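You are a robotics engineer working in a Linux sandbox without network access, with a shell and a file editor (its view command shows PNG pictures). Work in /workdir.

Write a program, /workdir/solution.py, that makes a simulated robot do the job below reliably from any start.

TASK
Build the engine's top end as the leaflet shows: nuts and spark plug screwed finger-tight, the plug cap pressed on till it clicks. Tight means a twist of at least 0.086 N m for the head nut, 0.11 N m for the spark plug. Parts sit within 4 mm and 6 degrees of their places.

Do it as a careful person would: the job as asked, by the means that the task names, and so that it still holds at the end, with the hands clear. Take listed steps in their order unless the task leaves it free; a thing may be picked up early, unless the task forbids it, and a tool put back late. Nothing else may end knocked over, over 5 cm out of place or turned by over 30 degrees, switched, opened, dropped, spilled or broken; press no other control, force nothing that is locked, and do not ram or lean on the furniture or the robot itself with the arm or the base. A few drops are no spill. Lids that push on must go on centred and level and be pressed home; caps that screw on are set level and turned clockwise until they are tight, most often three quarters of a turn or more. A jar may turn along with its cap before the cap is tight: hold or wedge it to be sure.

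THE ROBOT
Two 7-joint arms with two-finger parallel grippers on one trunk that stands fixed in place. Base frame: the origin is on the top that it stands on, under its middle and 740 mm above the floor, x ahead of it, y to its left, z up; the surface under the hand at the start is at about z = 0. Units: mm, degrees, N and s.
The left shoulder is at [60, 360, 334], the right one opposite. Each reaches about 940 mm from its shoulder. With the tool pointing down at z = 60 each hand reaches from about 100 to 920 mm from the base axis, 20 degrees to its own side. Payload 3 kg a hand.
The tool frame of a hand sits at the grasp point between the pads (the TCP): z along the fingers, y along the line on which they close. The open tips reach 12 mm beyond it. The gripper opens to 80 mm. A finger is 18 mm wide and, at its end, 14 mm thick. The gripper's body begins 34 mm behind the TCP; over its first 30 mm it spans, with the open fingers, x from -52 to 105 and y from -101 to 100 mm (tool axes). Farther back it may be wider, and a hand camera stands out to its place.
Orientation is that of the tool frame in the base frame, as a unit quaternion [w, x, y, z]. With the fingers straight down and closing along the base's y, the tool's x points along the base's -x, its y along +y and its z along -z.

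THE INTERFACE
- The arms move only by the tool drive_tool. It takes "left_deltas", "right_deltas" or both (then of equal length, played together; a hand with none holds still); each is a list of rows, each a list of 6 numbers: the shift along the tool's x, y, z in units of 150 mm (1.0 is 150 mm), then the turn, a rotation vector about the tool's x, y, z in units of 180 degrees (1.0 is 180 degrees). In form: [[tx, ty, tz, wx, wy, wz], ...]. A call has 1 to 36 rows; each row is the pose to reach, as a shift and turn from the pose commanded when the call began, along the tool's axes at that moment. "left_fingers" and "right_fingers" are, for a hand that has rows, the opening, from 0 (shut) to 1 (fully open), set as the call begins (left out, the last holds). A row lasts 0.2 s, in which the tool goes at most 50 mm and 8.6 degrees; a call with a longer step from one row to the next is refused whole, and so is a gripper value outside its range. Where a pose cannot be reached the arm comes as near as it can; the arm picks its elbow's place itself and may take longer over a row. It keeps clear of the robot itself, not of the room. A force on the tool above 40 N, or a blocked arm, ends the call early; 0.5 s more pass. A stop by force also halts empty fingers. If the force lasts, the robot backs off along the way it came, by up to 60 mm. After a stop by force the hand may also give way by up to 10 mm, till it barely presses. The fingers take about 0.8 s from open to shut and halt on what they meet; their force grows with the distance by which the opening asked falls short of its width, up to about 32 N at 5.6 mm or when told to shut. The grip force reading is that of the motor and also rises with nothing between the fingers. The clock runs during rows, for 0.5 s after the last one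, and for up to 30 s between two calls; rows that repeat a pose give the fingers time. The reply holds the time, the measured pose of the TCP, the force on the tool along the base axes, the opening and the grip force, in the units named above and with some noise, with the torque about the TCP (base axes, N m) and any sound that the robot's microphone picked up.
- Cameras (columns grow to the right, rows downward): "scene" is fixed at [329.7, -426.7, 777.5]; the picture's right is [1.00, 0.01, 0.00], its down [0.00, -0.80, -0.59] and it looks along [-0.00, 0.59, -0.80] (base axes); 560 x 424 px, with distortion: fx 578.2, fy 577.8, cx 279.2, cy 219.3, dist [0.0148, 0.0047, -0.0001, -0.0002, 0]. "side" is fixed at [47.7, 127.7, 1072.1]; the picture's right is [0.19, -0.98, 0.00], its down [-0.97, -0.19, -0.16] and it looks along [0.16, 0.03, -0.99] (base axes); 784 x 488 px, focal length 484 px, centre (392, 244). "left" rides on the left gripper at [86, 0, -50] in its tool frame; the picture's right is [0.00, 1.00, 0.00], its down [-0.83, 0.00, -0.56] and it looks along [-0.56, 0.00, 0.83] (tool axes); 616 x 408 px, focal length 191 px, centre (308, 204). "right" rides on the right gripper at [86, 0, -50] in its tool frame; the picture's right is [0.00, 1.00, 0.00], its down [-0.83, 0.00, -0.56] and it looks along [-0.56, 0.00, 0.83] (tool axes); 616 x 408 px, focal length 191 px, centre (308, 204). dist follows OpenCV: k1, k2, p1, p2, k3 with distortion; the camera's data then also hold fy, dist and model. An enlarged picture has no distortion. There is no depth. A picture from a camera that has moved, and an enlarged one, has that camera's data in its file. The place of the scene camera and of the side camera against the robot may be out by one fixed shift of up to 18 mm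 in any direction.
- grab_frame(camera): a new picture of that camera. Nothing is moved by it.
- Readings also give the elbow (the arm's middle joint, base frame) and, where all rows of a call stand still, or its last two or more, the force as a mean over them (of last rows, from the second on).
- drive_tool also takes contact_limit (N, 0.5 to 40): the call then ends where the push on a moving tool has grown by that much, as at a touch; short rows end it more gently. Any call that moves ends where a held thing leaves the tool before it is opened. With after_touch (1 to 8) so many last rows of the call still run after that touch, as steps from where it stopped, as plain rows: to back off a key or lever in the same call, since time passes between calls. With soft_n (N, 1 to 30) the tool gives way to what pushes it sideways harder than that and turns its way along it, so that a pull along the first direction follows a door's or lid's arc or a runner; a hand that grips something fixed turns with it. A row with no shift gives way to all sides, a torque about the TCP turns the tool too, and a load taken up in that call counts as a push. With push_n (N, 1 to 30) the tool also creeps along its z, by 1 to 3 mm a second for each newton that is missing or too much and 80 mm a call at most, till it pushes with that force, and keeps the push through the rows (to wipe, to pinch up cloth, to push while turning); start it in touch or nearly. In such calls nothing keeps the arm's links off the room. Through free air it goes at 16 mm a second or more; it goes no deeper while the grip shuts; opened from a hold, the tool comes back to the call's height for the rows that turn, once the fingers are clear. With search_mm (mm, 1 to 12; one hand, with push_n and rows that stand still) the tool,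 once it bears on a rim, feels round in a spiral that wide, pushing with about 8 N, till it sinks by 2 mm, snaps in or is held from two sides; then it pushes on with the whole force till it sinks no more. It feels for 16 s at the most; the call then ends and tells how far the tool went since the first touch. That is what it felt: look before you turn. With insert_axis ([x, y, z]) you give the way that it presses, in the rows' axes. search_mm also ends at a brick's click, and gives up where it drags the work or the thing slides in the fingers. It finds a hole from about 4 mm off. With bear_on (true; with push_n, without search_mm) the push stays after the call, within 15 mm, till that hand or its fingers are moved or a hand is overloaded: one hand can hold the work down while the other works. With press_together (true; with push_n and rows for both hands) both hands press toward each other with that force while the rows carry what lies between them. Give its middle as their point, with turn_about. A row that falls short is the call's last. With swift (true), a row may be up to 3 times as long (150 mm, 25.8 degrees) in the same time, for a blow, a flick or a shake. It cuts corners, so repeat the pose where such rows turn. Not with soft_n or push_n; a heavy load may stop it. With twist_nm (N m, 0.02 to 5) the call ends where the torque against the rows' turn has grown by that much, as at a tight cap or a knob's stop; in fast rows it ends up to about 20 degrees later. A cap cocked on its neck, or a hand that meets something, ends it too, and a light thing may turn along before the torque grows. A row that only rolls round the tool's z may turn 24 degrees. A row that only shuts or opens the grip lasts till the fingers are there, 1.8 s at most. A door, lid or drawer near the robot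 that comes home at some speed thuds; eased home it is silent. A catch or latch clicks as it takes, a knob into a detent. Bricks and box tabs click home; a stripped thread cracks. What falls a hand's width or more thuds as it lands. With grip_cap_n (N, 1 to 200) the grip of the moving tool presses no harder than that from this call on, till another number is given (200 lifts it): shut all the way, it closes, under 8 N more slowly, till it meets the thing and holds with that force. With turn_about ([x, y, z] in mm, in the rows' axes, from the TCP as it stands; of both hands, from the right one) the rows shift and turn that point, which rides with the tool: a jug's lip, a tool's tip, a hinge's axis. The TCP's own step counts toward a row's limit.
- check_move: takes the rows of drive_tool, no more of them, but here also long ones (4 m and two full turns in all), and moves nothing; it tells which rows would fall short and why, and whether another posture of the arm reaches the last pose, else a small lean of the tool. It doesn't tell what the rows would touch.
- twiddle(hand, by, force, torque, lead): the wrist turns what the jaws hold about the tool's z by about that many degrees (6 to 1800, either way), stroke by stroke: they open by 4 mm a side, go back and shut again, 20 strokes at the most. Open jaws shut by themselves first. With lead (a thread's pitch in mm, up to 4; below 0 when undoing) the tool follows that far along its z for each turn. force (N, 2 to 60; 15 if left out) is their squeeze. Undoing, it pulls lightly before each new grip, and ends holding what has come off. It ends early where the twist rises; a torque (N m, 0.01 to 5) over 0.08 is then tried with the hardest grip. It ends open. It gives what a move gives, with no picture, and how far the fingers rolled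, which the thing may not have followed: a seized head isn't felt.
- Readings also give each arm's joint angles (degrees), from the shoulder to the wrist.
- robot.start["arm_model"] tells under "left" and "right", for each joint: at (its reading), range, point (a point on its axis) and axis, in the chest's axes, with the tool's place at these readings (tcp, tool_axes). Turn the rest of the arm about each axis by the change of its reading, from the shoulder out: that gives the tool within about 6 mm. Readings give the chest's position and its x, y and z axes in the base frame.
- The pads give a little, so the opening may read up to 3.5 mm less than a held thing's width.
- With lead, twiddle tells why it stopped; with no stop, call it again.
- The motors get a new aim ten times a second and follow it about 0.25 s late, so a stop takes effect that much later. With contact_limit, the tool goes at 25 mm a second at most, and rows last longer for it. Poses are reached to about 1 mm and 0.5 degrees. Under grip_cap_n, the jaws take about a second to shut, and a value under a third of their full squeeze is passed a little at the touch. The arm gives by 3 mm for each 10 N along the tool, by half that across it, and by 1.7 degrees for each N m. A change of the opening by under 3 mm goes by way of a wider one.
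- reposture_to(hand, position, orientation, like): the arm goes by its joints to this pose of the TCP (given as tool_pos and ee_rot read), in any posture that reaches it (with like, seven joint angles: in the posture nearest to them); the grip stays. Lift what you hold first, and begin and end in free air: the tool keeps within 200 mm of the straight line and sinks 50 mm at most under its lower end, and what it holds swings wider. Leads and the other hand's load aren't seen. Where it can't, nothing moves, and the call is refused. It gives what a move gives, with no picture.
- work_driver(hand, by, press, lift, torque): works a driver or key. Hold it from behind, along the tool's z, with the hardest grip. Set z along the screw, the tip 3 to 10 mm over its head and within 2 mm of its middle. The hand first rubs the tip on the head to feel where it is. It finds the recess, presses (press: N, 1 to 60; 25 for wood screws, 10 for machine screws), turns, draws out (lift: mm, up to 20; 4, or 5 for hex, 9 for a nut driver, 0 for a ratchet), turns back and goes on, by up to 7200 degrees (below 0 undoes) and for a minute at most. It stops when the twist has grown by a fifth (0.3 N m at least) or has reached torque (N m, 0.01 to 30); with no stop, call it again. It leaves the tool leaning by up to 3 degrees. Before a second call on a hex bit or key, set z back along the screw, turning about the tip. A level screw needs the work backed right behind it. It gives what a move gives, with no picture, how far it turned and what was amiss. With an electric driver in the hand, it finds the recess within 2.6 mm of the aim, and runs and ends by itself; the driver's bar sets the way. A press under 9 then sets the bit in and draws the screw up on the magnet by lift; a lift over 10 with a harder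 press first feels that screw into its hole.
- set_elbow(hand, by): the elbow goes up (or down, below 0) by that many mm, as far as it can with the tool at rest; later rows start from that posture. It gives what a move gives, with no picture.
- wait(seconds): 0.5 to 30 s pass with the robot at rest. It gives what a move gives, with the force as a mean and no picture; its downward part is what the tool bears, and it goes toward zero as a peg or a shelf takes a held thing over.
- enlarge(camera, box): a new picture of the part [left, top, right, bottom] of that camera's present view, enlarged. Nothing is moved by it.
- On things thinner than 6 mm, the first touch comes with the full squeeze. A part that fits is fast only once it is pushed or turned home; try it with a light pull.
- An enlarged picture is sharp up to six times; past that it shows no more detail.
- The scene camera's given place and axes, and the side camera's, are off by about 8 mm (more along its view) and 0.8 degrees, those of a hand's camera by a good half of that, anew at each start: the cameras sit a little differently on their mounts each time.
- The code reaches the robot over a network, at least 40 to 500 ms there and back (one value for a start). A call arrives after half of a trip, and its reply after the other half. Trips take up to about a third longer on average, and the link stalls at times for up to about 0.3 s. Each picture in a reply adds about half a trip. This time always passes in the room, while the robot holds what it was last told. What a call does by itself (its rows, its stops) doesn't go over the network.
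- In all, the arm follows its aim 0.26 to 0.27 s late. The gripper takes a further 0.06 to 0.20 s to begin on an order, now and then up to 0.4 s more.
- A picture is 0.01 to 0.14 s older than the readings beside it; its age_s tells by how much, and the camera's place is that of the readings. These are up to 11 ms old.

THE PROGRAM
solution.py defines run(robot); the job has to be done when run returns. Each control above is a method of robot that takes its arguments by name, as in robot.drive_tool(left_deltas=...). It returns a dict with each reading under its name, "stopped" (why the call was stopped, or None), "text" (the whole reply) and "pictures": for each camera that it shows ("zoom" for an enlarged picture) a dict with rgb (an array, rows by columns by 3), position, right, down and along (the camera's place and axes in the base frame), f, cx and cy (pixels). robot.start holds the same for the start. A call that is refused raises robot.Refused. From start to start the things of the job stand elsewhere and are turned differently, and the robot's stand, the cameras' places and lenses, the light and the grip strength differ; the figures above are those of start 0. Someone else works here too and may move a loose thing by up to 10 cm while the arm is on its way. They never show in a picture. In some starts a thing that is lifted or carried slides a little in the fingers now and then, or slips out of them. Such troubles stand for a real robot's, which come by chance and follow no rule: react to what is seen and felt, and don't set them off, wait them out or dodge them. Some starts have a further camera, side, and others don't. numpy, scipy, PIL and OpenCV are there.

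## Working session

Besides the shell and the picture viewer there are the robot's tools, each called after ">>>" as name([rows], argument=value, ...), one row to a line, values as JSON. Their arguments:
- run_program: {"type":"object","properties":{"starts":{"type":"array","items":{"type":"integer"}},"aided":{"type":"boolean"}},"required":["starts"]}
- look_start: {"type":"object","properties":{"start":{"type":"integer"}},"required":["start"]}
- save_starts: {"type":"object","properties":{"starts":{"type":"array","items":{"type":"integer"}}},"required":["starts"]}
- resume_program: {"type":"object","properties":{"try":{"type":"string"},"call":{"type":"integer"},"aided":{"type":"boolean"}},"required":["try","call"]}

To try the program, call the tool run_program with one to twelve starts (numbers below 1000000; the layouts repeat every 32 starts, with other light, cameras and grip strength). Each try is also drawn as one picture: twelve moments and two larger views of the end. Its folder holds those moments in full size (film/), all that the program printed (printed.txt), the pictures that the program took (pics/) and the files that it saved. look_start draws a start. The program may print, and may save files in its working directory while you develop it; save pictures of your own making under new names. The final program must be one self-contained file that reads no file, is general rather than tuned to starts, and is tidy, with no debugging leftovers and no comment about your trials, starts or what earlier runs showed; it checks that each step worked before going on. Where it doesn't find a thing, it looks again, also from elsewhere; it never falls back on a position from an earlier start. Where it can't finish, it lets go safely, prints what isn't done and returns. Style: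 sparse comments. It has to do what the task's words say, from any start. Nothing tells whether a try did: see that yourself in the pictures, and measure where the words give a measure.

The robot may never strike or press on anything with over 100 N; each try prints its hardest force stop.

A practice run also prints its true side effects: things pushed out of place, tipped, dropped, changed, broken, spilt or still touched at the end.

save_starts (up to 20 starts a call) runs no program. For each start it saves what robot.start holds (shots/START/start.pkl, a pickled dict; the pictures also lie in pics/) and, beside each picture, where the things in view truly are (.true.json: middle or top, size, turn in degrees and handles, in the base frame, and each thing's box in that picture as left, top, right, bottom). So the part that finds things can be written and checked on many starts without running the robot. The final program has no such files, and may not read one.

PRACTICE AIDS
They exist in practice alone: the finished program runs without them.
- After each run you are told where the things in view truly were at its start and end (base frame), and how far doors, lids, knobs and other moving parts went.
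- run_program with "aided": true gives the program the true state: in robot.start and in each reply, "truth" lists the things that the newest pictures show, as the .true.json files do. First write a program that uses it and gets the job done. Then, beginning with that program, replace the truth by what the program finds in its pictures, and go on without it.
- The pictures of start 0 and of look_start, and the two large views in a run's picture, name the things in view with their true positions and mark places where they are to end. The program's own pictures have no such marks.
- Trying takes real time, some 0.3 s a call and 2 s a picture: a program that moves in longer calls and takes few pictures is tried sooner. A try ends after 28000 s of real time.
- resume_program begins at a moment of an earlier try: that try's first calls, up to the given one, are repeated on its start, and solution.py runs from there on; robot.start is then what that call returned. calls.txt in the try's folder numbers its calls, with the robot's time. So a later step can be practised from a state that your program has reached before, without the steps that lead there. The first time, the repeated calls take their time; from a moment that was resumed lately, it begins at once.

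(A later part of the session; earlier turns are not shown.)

```bash
cd /workdir && ls && wc -l src/* && cat runs/029_start16/cm.txt | cut -c1-260 | head -70
```

```text
S0.pkl
S1.pkl
an.py
an2.py
bench.py
build.py
c1.py
c2.py
c3.py
c4.py
c5.py
c6.py
collect.py
crops.pkl
d2.py
da.log
db.log
dbg.py
dev.py
drop.py
e1.py
e10.py
e11.py
e2.py
e3.py
e4.py
e5.py
e6.py
e7.py
e8.py
e9.py
ed.py
f2.py
final.py
g1.py
g2.py
h1.py
h2.py
h3.py
h4.py
lib0.py
m
m0.txt
m1.txt
ma.log
mem.py
memlog.txt
mk.py
mock.py
mont.py
o0.txt
o1.txt
p1.py
p2.py
pics
probe.py
runs
shots
solution.py
src
src_023
src_024
src_026
src_027
start0
t.py
t10.py
t11.py
t12.py
t13.py
t14.py
t15.py
t16.py
t17.py
t18.py
t2.py
t3.py
t4.py
t5.py
t6.py
t7.py
t8.py
t9.py
t_kin.py
ta.log
tb.log
tn.py
top.py
truth.py
v
v1.py
v2.py
v3.py
x1.py
    92 src/10_geom.py
    81 src/20_kin.py
    75 src/30_room.py
   210 src/40_arm.py
    91 src/50_shape.py
   156 src/55_parts.py
   240 src/60_view.py
   191 src/70_cell.py
   254 src/75_find.py
   156 src/80_grip.py
   233 src/85_hands.py
   299 src/90_job.py
    13 src/95_run.py
  2091 total
('right', 'leftbase', 0, 180, 'the right arm does not reach [360. 360. 330.]')
('right', 'leftbase', 0, 90, 'the right arm does not reach [360. 360. 330.]')
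('right', 'leftbase', 0, 135, 'the right arm does not reach [360. 360. 330.]')
('right', 'leftbase', -45, 180, 20, "right hand would fall short: row 19, 20, 21, 22, 23, 24, 25, 26, 27, 28, 29, 30, 31, 32, 33, 34, 35, 36 (row 19: the arm would meet the robot's body; short by 7.0 mm and 0.0 degrees; no clear posture reaches the last pose f
('right', 'leftbase', -45, 180, 70, 'right hand would fall short: row 15, 16, 17, 18, 19, 20, 21, 22, 23, 24, 25, 26, 27, 28, 29, 30, 31, 32, 33, 34, 35, 36 (row 15: the arm would meet the other arm; short by 5.0 mm and 0.0 degrees; no clear posture reaches th
('right', 'leftbase', -45, 180, 120, 'right hand would fall short: row 13, 14, 15, 16, 17, 18, 19, 20, 21, 22, 23, 24, 25, 26, 27, 28, 29, 30, 31, 32, 33, 34, 35, 36 (row 13: the arm would meet the other arm; short by 3.0 mm and 0.0 degrees; no clear posture r
('right', 'leftbase', -45, 180, 170, 'right hand would fall short: row 13, 14, 15, 16, 17, 18, 19, 20, 21, 22, 23, 24, 25, 26, 27, 28, 29, 30, 31, 32, 33, 34, 35, 36 (row 13: the arm would meet the other arm; short by 4.0 mm and 0.0 degrees; no clear posture r
('right', 'leftbase', -45, 90, 20, "right hand would fall short: row 8, 9, 10, 11, 12, 13, 14, 15, 16, 17, 18, 19, 20, 21, 22, 23, 24, 25, 26, 27, 28, 29, 30, 31, 32, 33, 34, 35, 36 (row 8: the arm would meet the robot's body; short by 4.0 mm and 0.0 degrees; 
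('right', 'leftbase', -45, 90, 70, "right hand would fall short: row 9, 10, 11, 12, 13, 14, 15, 16, 17, 18, 19, 20, 21, 22, 23, 24, 25, 26, 27, 28, 29, 30, 31, 32, 33, 34, 35, 36 (row 9: the arm would meet the robot's body; short by 8.0 mm and 0.0 degrees; no 
('right', 'leftbase', -45, 90, 120, 'right hand would fall short: row 13, 14, 15, 16, 17, 18, 19, 20, 21, 22, 23, 24, 25, 26, 27, 28, 29, 30, 31, 32, 33, 34, 35, 36 (row 13: the arm would meet the other arm; short by 4.0 mm and 0.0 degrees; no clear posture re
('right', 'leftbase', -45, 90, 170, 'right hand would fall short: row 12, 13, 14, 15, 16, 17, 18, 19, 20, 21, 22, 23, 24, 25, 26, 27, 28, 29, 30, 31, 32, 33, 34, 35, 36 (row 12: the arm would meet the other arm; short by 4.0 mm and 0.0 degrees; no clear postur
('right', 'leftbase', -45, 135, 20, "right hand would fall short: row 16, 17, 18, 19, 20, 21, 22, 23, 24, 25, 26, 27, 28, 29, 30, 31, 32, 33, 34, 35, 36 (row 16: the arm would meet the robot's body; short by 3.0 mm and 0.0 degrees; no clear posture reaches the
('right', 'leftbase', -45, 135, 70, 'right hand would fall short: row 15, 16, 17, 18, 19, 20, 21, 22, 23, 24, 25, 26, 27, 28, 29, 30, 31, 32, 33, 34, 35, 36 (row 15: the arm would meet the other arm; short by 5.0 mm and 0.0 degrees; no clear posture reaches th
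('right', 'leftbase', -45, 135, 120, 'right hand would fall short: row 13, 14, 15, 16, 17, 18, 19, 20, 21, 22, 23, 24, 25, 26, 27, 28, 29, 30, 31, 32, 33, 34, 35, 36 (row 13: the arm would meet the other arm; short by 4.0 mm and 0.0 degrees; no clear posture r
('right', 'leftbase', -45, 135, 170, 'right hand would fall short: row 13, 14, 15, 16, 17, 18, 19, 20, 21, 22, 23, 24, 25, 26, 27, 28, 29, 30, 31, 32, 33, 34, 35, 36 (row 13: the arm would meet the other arm; short by 5.0 mm and 0.0 degrees; no clear posture r
('right', 'trunk', 20, 180, 20, "right hand would fall short: row 33, 34, 35, 36 (row 33: the arm would meet the robot's body; short by 5.0 mm and 0.0 degrees; no clear posture reaches the last pose from here; it does with the tool turned by [-27.0, 13.0, 0.0]
('right', 'trunk', 20, 180, 70, "right hand would fall short: row 36 (row 36: the arm would meet the robot's body; short by 4.0 mm and 0.0 degrees; no clear posture reaches the last pose from here; it does with the tool turned by [-14.0, 6.0, 0.0] degrees abou
('right', 'trunk', 20, 180, 120, 'every row is in reach')
('right', 'trunk', 20, 180, 170, 'every row is in reach')
('right', 'trunk', 20, 90, 20, "right hand would fall short: row 23, 24, 25, 26, 27, 28, 29, 30, 31, 32, 33, 34, 35, 36 (row 23: the arm would meet the robot's body; short by 6.0 mm and 0.0 degrees; no clear posture reaches the last pose from here)")
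('right', 'trunk', 20, 90, 70, "right hand would fall short: row 27, 28, 29, 30, 31, 32, 33, 34, 35, 36 (row 27: the arm would meet the robot's body; short by 8.0 mm and 0.0 degrees; no clear posture reaches the last pose from here)")
('right', 'trunk', 20, 90, 120, "right hand would fall short: row 29, 30, 31, 32, 33, 34, 35, 36 (row 29: the arm would meet the robot's body; short by 7.0 mm and 0.0 degrees; no clear posture reaches the last pose from here)")
('right', 'trunk', 20, 90, 170, "right hand would fall short: row 31, 32, 33, 34, 35, 36 (row 31: the arm would meet the robot's body; short by 7.0 mm and 0.0 degrees; no clear posture reaches the last pose from here; it does with the tool turned by [-10.0, 28
('right', 'trunk', 20, 135, 20, "right hand would fall short: row 31, 32, 33, 34, 35, 36 (row 31: the arm would meet the robot's body; short by 3.0 mm and 0.0 degrees; no clear posture reaches the last pose from here)")
('right', 'trunk', 20, 135, 70, 'every row is in reach')
('right', 'trunk', 20, 135, 120, 'every row is in reach')
('right', 'trunk', 20, 135, 170, 'every row is in reach')
('left', 'leftbase', 0, 180, 20, "left hand would fall short: row 1, 2, 3, 4, 5, 6, 7, 8, 9, 10, 11, 12, 13, 14, 15, 16, 17, 18, 19, 20, 21, 22, 23, 24, 25, 26, 27, 28, 29, 30, 31, 32, 33, 34, 35, 36 (row 1: the arm would meet the robot's body; short by 158.0 
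('left', 'leftbase', 0, 180, 70, "left hand would fall short: row 1, 2, 3, 4, 5, 6, 7, 8, 9, 10, 11, 12, 13, 14, 15, 16, 17, 18, 19, 20, 21, 22, 23, 24, 25, 26, 27, 28, 29, 30, 31, 32, 33, 34, 35, 36 (row 1: the arm would meet the robot's body; short by 121.0 
('left', 'leftbase', 0, 180, 120, "left hand would fall short: row 1, 2, 3, 4, 5, 6, 7, 8, 9, 10, 11, 12, 13, 14, 15, 16, 17, 18, 19, 20, 21, 22, 23, 24, 25, 26, 27, 28, 29, 30, 31, 32, 33, 34, 35, 36 (row 1: the arm would meet the robot's body; short by 76.0 
('left', 'leftbase', 0, 180, 170, "left hand would fall short: row 1, 2, 3, 4, 5, 6, 7, 8, 9, 10, 11, 12, 13, 14, 15, 16, 17, 18, 19, 20, 21, 22, 23, 24, 25, 26, 27, 28, 29, 30, 31, 32, 33, 34, 35, 36 (row 1: the arm would meet the robot's body; short by 41.0 
('left', 'leftbase', 0, 90, 20, "left hand would fall short: row 1, 2, 3, 4, 5, 6, 7, 8, 9, 10, 11, 12, 13, 14, 15, 16, 17, 18, 19, 20, 21, 22, 23, 24, 25, 26, 27, 28, 29, 30, 31, 32, 33, 34, 35, 36 (row 1: the arm would meet the robot's body; short by 136.0 m
('left', 'leftbase', 0, 90, 70, "left hand would fall short: row 1, 2, 3, 4, 5, 6, 7, 8, 9, 10, 11, 12, 13, 14, 15, 16, 17, 18, 19, 20, 21, 22, 23, 24, 25, 26, 27, 28, 29, 30, 31, 32, 33, 34, 35, 36 (row 1: the arm would meet the robot's body; short by 110.0 m
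('left', 'leftbase', 0, 90, 120, "left hand would fall short: row 1, 2, 3, 4, 5, 6, 7, 8, 9, 10, 11, 12, 13, 14, 15, 16, 17, 18, 19, 20, 21, 22, 23, 24, 25, 26, 27, 28, 29, 30, 31, 32, 33, 34, 35, 36 (row 1: the arm would meet the robot's body; short by 78.0 m
('left', 'leftbase', 0, 90, 170, "left hand would fall short: row 1, 2, 3, 4, 5, 6, 7, 8, 9, 10, 11, 12, 13, 14, 15, 16, 17, 18, 19, 20, 21, 22, 23, 24, 25, 26, 27, 28, 29, 30, 31, 32, 33, 34, 35, 36 (row 1: the arm would meet the robot's body; short by 45.0 m
('left', 'leftbase', 0, 135, 20, "left hand would fall short: row 1, 2, 3, 4, 5, 6, 7, 8, 9, 10, 11, 12, 13, 14, 15, 16, 17, 18, 19, 20, 21, 22, 23, 24, 25, 26, 27, 28, 29, 30, 31, 32, 33, 34, 35, 36 (row 1: the arm would meet the robot's body; short by 136.0 
('left', 'leftbase', 0, 135, 70, "left hand would fall short: row 1, 2, 3, 4, 5, 6, 7, 8, 9, 10, 11, 12, 13, 14, 15, 16, 17, 18, 19, 20, 21, 22, 23, 24, 25, 26, 27, 28, 29, 30, 31, 32, 33, 34, 35, 36 (row 1: the arm would meet the robot's body; short by 110.0 
('left', 'leftbase', 0, 135, 120, "left hand would fall short: row 1, 2, 3, 4, 5, 6, 7, 8, 9, 10, 11, 12, 13, 14, 15, 16, 17, 18, 19, 20, 21, 22, 23, 24, 25, 26, 27, 28, 29, 30, 31, 32, 33, 34, 35, 36 (row 1: the arm would meet the robot's body; short by 78.0 
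('left', 'leftbase', 0, 135, 170, "left hand would fall short: row 1, 2, 3, 4, 5, 6, 7, 8, 9, 10, 11, 12, 13, 14, 15, 16, 17, 18, 19, 20, 21, 22, 23, 24, 25, 26, 27, 28, 29, 30, 31, 32, 33, 34, 35, 36 (row 1: the arm would meet the robot's body; short by 45.0 
('left', 'leftbase', -45, 180, 20, "left hand would fall short: row 1, 2, 3, 4, 5, 6, 7, 8, 9, 10, 11, 12, 13, 14, 15, 16, 17, 18, 19, 20, 21, 22, 23, 24, 25, 26, 27, 28, 29, 30, 31, 32, 33, 34, 35, 36 (row 1: the arm would meet the robot's body; short by 156.
('left', 'leftbase', -45, 180, 70, "left hand would fall short: row 1, 2, 3, 4, 5, 6, 7, 8, 9, 10, 11, 12, 13, 14, 15, 16, 17, 18, 19, 20, 21, 22, 23, 24, 25, 26, 27, 28, 29, 30, 31, 32, 33, 34, 35, 36 (row 1: the arm would meet the robot's body; short by 115.
('left', 'leftbase', -45, 180, 120, "left hand would fall short: row 1, 2, 3, 4, 5, 6, 7, 8, 9, 10, 11, 12, 13, 14, 15, 16, 17, 18, 19, 20, 21, 22, 23, 24, 25, 26, 27, 28, 29, 30, 31, 32, 33, 34, 35, 36 (row 1: the arm would meet the robot's body; short by 76.
('left', 'leftbase', -45, 180, 170, "left hand would fall short: row 1, 2, 3, 4, 5, 6, 7, 8, 9, 10, 11, 12, 13, 14, 15, 16, 17, 18, 19, 20, 21, 22, 23, 24, 25, 26, 27, 28, 29, 30, 31, 32, 33, 34, 35, 36 (row 1: the arm would meet the robot's body; short by 38.
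('left', 'leftbase', -45, 90, 20, "left hand would fall short: row 9, 10, 11, 12, 13, 14, 15, 16, 17, 18, 19, 20, 21, 22, 23, 24, 25, 26, 27, 28, 29, 30, 31, 32, 33, 34, 35, 36 (row 9: the arm would meet the robot's body; short by 6.0 mm and 0.0 degrees; no cl
('left', 'leftbase', -45, 90, 70, 'left hand would fall short: row 1, 2, 3, 4, 5, 6, 7, 8, 9, 10, 11, 12, 13, 14, 15, 16, 17, 18, 19, 20, 21, 22, 23, 24, 25, 26, 27, 28, 29, 30, 31, 32, 33, 34, 35, 36 (row 1: joint 2, 4 at its end (1 is at the shoulder); short
('left', 'leftbase', -45, 90, 120, 'left hand would fall short: row 1, 2, 3, 4, 5, 6, 7, 8, 9, 10, 11, 12, 13, 14, 15, 16, 17, 18, 19, 20, 21, 22, 23, 24, 25, 26, 27, 28, 29, 30, 31, 32, 33, 34, 35, 36 (row 1: joint 2, 4 at its end (1 is at the shoulder); shor
('left', 'leftbase', -45, 90, 170, 'left hand would fall short: row 1, 2, 3, 4, 5, 6, 7, 8, 9, 10, 11, 12, 13, 14, 15, 16, 17, 18, 19, 20, 21, 22, 23, 24, 25, 26, 27, 28, 29, 30, 31, 32, 33, 34, 35, 36 (row 1: joint 2, 4 at its end (1 is at the shoulder); shor
('left', 'leftbase', -45, 135, 20, "left hand would fall short: row 14, 15, 16, 17, 18, 19, 20, 21, 22, 23, 24, 25, 26, 27, 28, 29, 30, 31, 32, 33, 34, 35, 36 (row 14: the arm would meet the robot's body; short by 4.0 mm and 0.0 degrees; no clear posture reach
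('left', 'leftbase', -45, 135, 70, 'left hand would fall short: row 1, 2, 3, 4, 5, 6, 7, 8, 9, 10, 11, 12, 13, 14, 15, 16, 17, 18, 19, 20, 21, 22, 23, 24, 25, 26, 27, 28, 29, 30, 31, 32, 33, 34, 35, 36 (row 1: joint 2, 4 at its end (1 is at the shoulder); shor
('left', 'leftbase', -45, 135, 120, 'left hand would fall short: row 1, 2, 3, 4, 5, 6, 7, 8, 9, 10, 11, 12, 13, 14, 15, 16, 17, 18, 19, 20, 21, 22, 23, 24, 25, 26, 27, 28, 29, 30, 31, 32, 33, 34, 35, 36 (row 1: joint 2, 4 at its end (1 is at the shoulder); sho
('left', 'leftbase', -45, 135, 170, 'left hand would fall short: row 1, 2, 3, 4, 5, 6, 7, 8, 9, 10, 11, 12, 13, 14, 15, 16, 17, 18, 19, 20, 21, 22, 23, 24, 25, 26, 27, 28, 29, 30, 31, 32, 33, 34, 35, 36 (row 1: joint 2, 4 at its end (1 is at the shoulder); sho
('left', 'trunk', 20, 180, 20, "left hand would fall short: row 33, 34, 35, 36 (row 33: the arm would meet the robot's body; short by 5.0 mm and 0.0 degrees; no clear posture reaches the last pose from here; it does with the tool turned by [-27.0, 13.0, 0.0] d
('left', 'trunk', 20, 180, 70, "left hand would fall short: row 36 (row 36: the arm would meet the robot's body; short by 4.0 mm and 0.0 degrees; no clear posture reaches the last pose from here; it does with the tool turned by [-14.0, 6.0, 0.0] degrees about 
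('left', 'trunk', 20, 180, 120, 'every row is in reach')
('left', 'trunk', 20, 180, 170, 'every row is in reach')
('left', 'trunk', 20, 90, 20, "left hand would fall short: row 23, 24, 25, 26, 27, 28, 29, 30, 31, 32, 33, 34, 35, 36 (row 23: the arm would meet the robot's body; short by 4.0 mm and 0.0 degrees; no clear posture reaches the last pose from here)")
('left', 'trunk', 20, 90, 70, "left hand would fall short: row 27, 28, 29, 30, 31, 32, 33, 34, 35, 36 (row 27: the arm would meet the robot's body; short by 8.0 mm and 0.0 degrees; no clear posture reaches the last pose from here)")
('left', 'trunk', 20, 90, 120, "left hand would fall short: row 29, 30, 31, 32, 33, 34, 35, 36 (row 29: the arm would meet the robot's body; short by 7.0 mm and 0.0 degrees; no clear posture reaches the last pose from here; it does with the tool turned by [-10
('left', 'trunk', 20, 90, 170, "left hand would fall short: row 31, 32, 33, 34, 35, 36 (row 31: the arm would meet the robot's body; short by 6.0 mm and 0.0 degrees; no clear posture reaches the last pose from here; it does with the tool turned by [-10.0, 28.0
('left', 'trunk', 20, 135, 20, "left hand would fall short: row 32, 33, 34, 35, 36 (row 32: the arm would meet the robot's body; short by 6.0 mm and 0.0 degrees; no clear posture reaches the last pose from here)")
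('left', 'trunk', 20, 135, 70, 'every row is in reach')
('left', 'trunk', 20, 135, 120, 'every row is in reach')
('left', 'trunk', 20, 135, 170, 'every row is in reach')
```

```bash
cd /workdir && cat src/30_room* src/80_grip*
```

```text
class Solid:
    """A box with rounded upright edges, given by its bounds in a frame."""

    def __init__(self, xs, ys, zs, corner=0.0, frame=Pose()):
        self.bounds, self.corner, self.frame = np.sort(np.array([xs, ys, zs], float)), corner, frame
        self.pose = frame @ Pose(self.bounds.mean(1))
        self.half = (self.bounds[:, 1] - self.bounds[:, 0]) / 2
        self.box = np.vstack([self.pose.R, self.pose.p, self.half])

    def within(self, frame):
        return Solid(*self.bounds, self.corner, frame @ self.frame)

    def grown(self, by):
        return Solid(*(self.bounds + (-by, by)), self.corner + by, self.frame)

    def distance(self, points):
        q = abs(self.pose.local(points)) - self.half
        a, b = q[..., 0] + self.corner, q[..., 1] + self.corner
        side = np.hypot(np.maximum(a, 0), np.maximum(b, 0)) + np.minimum(np.maximum(a, b), 0) - self.corner
        return np.hypot(np.maximum(side, 0), np.maximum(q[..., 2], 0)) + np.minimum(np.maximum(side, q[..., 2]), 0)

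    def skin(self, step):
        grid = np.stack(np.meshgrid(*[np.linspace(-h, h, int(np.ceil(2 * h / step)) + 1) for h in self.half]), -1)
        grid = grid[(abs(grid) > self.half - 1e-6).any(-1)]
        core = np.clip(grid[:, :2], self.corner - self.half[:2], self.half[:2] - self.corner)
        out = grid[:, :2] - core
        grid[:, :2] = core + unit(out) * np.minimum(norm(out, axis=1, keepdims=True), self.corner)
        return self.pose.at(grid)


def post(radius, z0, z1, x=0.0, y=0.0):
    return Solid((x - radius, x + radius), (y - radius, y + radius), (z0, z1), radius)


def gap(solids, points, radii=0.0, most=60.0):
    """The least distance from each set of balls (the last axis but one) to any solid."""
    best = np.full(points.shape[:-2], most)
    if points.size == 0 or not solids:
        return best
    flat, boxes = points.reshape(-1, 3), np.array([s.box for s in solids])
    low, high = flat.min(0), flat.max(0)
    apart = abs(np.einsum("ni,nij->nj", (low + high) / 2 - boxes[:, 3], boxes[:, :3])) - (high - low) / 2 @ abs(boxes[:, :3]) - boxes[:, 4]
    for k in np.flatnonzero(norm(np.maximum(apart, 0), axis=1) - np.max(radii) < most):
        best = np.minimum(best, (solids[k].distance(points) - radii).min(-1))
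    return best


HAND = [Solid((-22, 22), (-102, 102), (-65, -34)), Solid((-32, 32), (-102, 102), (-100, -65)),
        Solid((-53, -25), (-17, 17), (-82, -40)), Solid((74, 107), (-16, 16), (-78, -38)),
        Solid((25, 80), (-8, 8), (-98, -58)), Solid((-30, 30), (-98, 98), (-150, -100))]
HAND_SKIN = np.vstack([s.skin(step) for s, step in zip(HAND, (8, 13, 7, 7, 9, 16))])
HAND_HULL = np.vstack([s.skin(34) for s in HAND])
LENS = Pose((86.3, 0, -50), turn(Y, -34.2) @ turn(Z, 90))


def fingers(opening):
    w = opening / 2
    return [Solid((-x, x), (s * (w + a), s * (w + b)), zs) for s in (-1, 1)
            for x, a, b, zs in ((9, 0, 14, (-6, 12)), (10, 8, 22, (-16, -6)), (10.5, 14, 27, (-34, -16)))]


@functools.lru_cache(64)
def finger_skin(opening, step=4.7):
    return np.vstack([s.skin(step) for s in fingers(opening)])


TRUNK = [post(50, 0, 70), Solid((-110, 55), (-32, 32), (60, 130)),
         post(27, 0, 1200).within(Pose((0, 0, 110), turn(Y, -11.5)))]


def arm_base(shoulder):
    x, y, z = shoulder
    return [post(64, 0, z - 50, x, y), post(100, 0, 158, x, y), Solid((x - 135, x + 35), (y - 96, y + 96), (0, 45), 20)]


HOVER = 70.0
ANY, SQUARE = range(0, 360, 30), range(0, 360, 90)


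class Grip:
    """A way to hold a thing: the tool's pose in the thing's frame, and the width between the fingers."""

    def __init__(self, pose, width, opening):
        self.pose, self.width, self.opening = pose, width, opening


class Planner:
    """Chooses the arm and the grip with which a thing is taken and put elsewhere."""

    def __init__(self, cell):
        self.cell = cell
        self.barred = []

    def allowed(self, arm, tool):
        return not any(arm is other and norm(tool.p - pose.p) < 25 and norm(rotvec(tool.R.T @ pose.R)) < 25 for other, pose in self.barred)

    def round_about(self, thing):
        room = self.cell.solids((thing, "bench")) + [s for arm in self.cell.arms for s in arm.base]
        return [s for s in room if s.distance(thing.middle) < 350]

    @staticmethod
    def hand_room(room, way, opening):
        tips = gap(room, np.array([p.at(finger_skin(opening)) for p in way]), most=20).min() + 1
        return min(tips, gap(room, np.array([p.at(HAND_SKIN) for p in way]), most=20).min()) if tips > 0 else tips

    def grips(self, thing, lean, scant):
        """The grips of this lean, either way, that leave the hand room, each with a penalty, best first."""
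        kind, found = thing.kind, []
        room = self.round_about(thing)
        lowest = min(1.5, thing.pose.at(kind.corners)[:, 2].max() - 3)
        for hold in kind.scant_holds if scant else kind.holds:
            for yaw, signed in itertools.product(hold.yaws, {lean, -lean}):
                tool = thing.pose @ hand_pose(hold.point, yaw, signed) @ Pose(hold.offset)
                slant = (tool @ Pose(R=DOWN)).tilt
                if slant > 82 or abs(tool.R[2, 1]) > 0.1 + 0.4 * (lean == 0):
                    continue
                for opening in (min(80, hold.width + 14), hold.width + 7):
                    tool += Z * max(0, max(lowest, 0) - tool.at(finger_skin(opening))[:, 2].min())
                    hull = tool.at(HAND_HULL)
                    if hull[:, 2].min() < 4 or gap(room, hull, most=5) < 2 or gap(HAND, tool.local(thing.pose.at(kind.skin)), most=5) < 1:
                        break
                    clear = self.hand_room(room, [tool + Z * h for h in (0, 15, 40, HOVER)], opening)
                    if clear > 2:
                        penalty = hold.penalty + 1.5 * lean + slant + 300 / clear - 15 + 30 * (opening < hold.width + 10)
                        found.append((penalty, Grip(thing.pose.inv @ tool, hold.width, opening)))
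                        break
        return sorted(found, key=lambda f: f[0])

    def placing(self, arm, thing, grip, goals, memo):
        """The best of some goals, each a penalty and a thing's poses from first to last, for a grip: (cost, goal) or None."""
        best = None
        shell = np.vstack([HAND_SKIN, finger_skin(min(80, grip.width + 8))])
        for penalty, goal in goals:
            if best and penalty + 60 > best[0]:
                break
            tools = [p @ grip.pose for p in goal]
            key = (arm.side, *(tools[-1].p / 3).round(), *(tools[-1].R * 8).round().ravel())
            if key not in memo:
                way = [tools[0].toward(tools[-1], k) for k in (0, 0.5, 0.8, 1)]
                clear = arm.hand_gap(way, shell, (thing, "bench"), False).min()
                free = clear > 0.5 and tools[-1].at(HAND_HULL)[:, 2].min() > 4 and tools[-1].at(shell)[:, 2].min() > -1
                plan = free and self.cell.plan(arm, tools, grip.pose.local(thing.kind.skin))
                memo[key] = plan and plan[0] + 4 * max(0, 10 - clear)
            if memo[key] and (best is None or memo[key] + penalty < best[0]):
                best = memo[key] + penalty, goal
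        return best

    def choose(self, thing, goals, most_lean=180, arms=None, scant=False):
        """The best (arm, grip, goal) for taking a thing to one of some goals, or None."""
        options, memo = [], {}
        for lean in range(0, most_lean + 1, 5 if scant else 10):
            for penalty, grip in self.grips(thing, lean, scant):
                if options and (penalty > min(o[1] for o in options) + 25 or len(options) > 15):
                    break
                tool = thing.pose @ grip.pose
                for arm in arms or self.cell.ready:
                    taking = self.allowed(arm, tool) and self.cell.plan(arm, [tool + Z * HOVER, tool])
                    placing = taking and self.placing(arm, thing, grip, goals, memo)
                    if placing:
                        options.append((penalty + taking[0] + placing[0], penalty, arm, grip, placing[1]))
            if options and min(o[1] for o in options) < 3.5 * lean + 50:
                break
        return min(options, key=lambda o: o[0])[2:] if options else None

    def clearings(self, thing, rest=Pose()):
        """Goals that set a thing down on the emptiest places of the bench."""
        cell = self.cell
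        spots = cell.engine.at(grid((-240, 160), (-380, 330), 20))
        room = cell.solids(("bench", thing)) + [s for arm in cell.arms for s in arm.base]
        tall = [s for s in room if s.distance(s.pose.p * vec(1, 1, 0) + 65 * Z) < 25 or s.pose.p[2] > 65]
        if thing.kind.top > 40:
            tall += [post(5, 0, 70, *other.middle[:2]) for other in cell.things if other is not thing]
        clear = gap(room, spots[:, None] + 10 * Z, most=150) - thing.kind.size / 2
        far = norm(spots - thing.middle, axis=1)
        cost = 3 * np.maximum(45 - clear, 0) + 150 - gap(tall, spots[:, None] + 50 * Z, most=150) + 0.05 * far
        cost[(clear < 15) | (far < 40)] = np.inf
        goals = []
        while len(goals) < 60 and np.isfinite(cost.min()):
            spot, penalty = spots[cost.argmin()], cost.min()
            goals += [(penalty, [upright(spot + Z * h, yaw) @ rest for h in (40, 0)]) for yaw in ANY]
            cost[norm(spots - spot, axis=1) < 110] = np.inf
        return goals

    def removal(self, thing, scant=False):
        """How to stand a thing on a free place or, if that takes too much of a turn, to lay it there."""
        rest = thing.kind.laid(turn(Y, 90)) if thing.pose.tilt > 135 else Pose()
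        choice = self.choose(thing, self.clearings(thing, rest), scant=scant)
        if not choice and 60 < thing.pose.tilt <= 135:
            choice = self.choose(thing, self.clearings(thing, thing.kind.laid(thing.pose.R)), scant=scant)
        return choice

    def liftable(self, thing, slant=80, scant=False):
        return bool(self.choose(thing, [(0, [thing.pose + Z * HOVER] * 2)], int(thing.pose.tilt + slant), scant=scant))

    def blockers(self, thing):
        """The loose things that keep the hands from a thing."""
        cell = self.cell
        others = sorted((t for t in cell.things if t is not thing), key=lambda t: norm(t.middle - thing.middle))
        near = [t for t in others if norm(t.middle - thing.middle) < 250]

        def free_without(gone):
            with cell.supposing([t for t in cell.things if t not in gone]):
                return self.liftable(thing) or self.liftable(thing, scant=True)

        if not free_without(near):
            return []
        for other in near[::-1]:
            if free_without([t for t in near if t is not other]):
                near.remove(other)
        return near

    def dragging(self, thing):
        """How to draw a thing, with the fingertips on top of it, to where it can be gripped: (arm, tool, shift) or None."""
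        cell, room = self.cell, self.round_about(thing)
        skin = thing.pose.at(thing.kind.skin)
        top = np.r_[thing.middle[:2], skin[:, 2].max() + 12]
        for length, bearing in itertools.product((35, 60, 85, 110), ANY):
            shift = turn(Z, bearing) @ X * length
            if gap(room, skin + Z + np.linspace(0.15, 1, 7)[:, None, None] * shift).min() < min(5, gap(room, skin + Z)):
                continue
            with cell.supposing([t for t in cell.things if t is not thing]):
                if not self.liftable(Thing(thing.kind, thing.pose + 0.8 * shift), 20):
                    continue
            for lean, yaw, arm in itertools.product((0, 15, -15, 30, -30), range(0, 360, 15), cell.ready):
                tool = hand_pose(top, yaw, lean)
                way = [tool + Z * HOVER, tool, tool + shift / 2, tool + shift, tool + shift + Z * HOVER]
                if self.allowed(arm, tool) and self.hand_room(room, way, 0) > 6 and cell.plan(arm, way):
                    return arm, tool, shift
        return None
```

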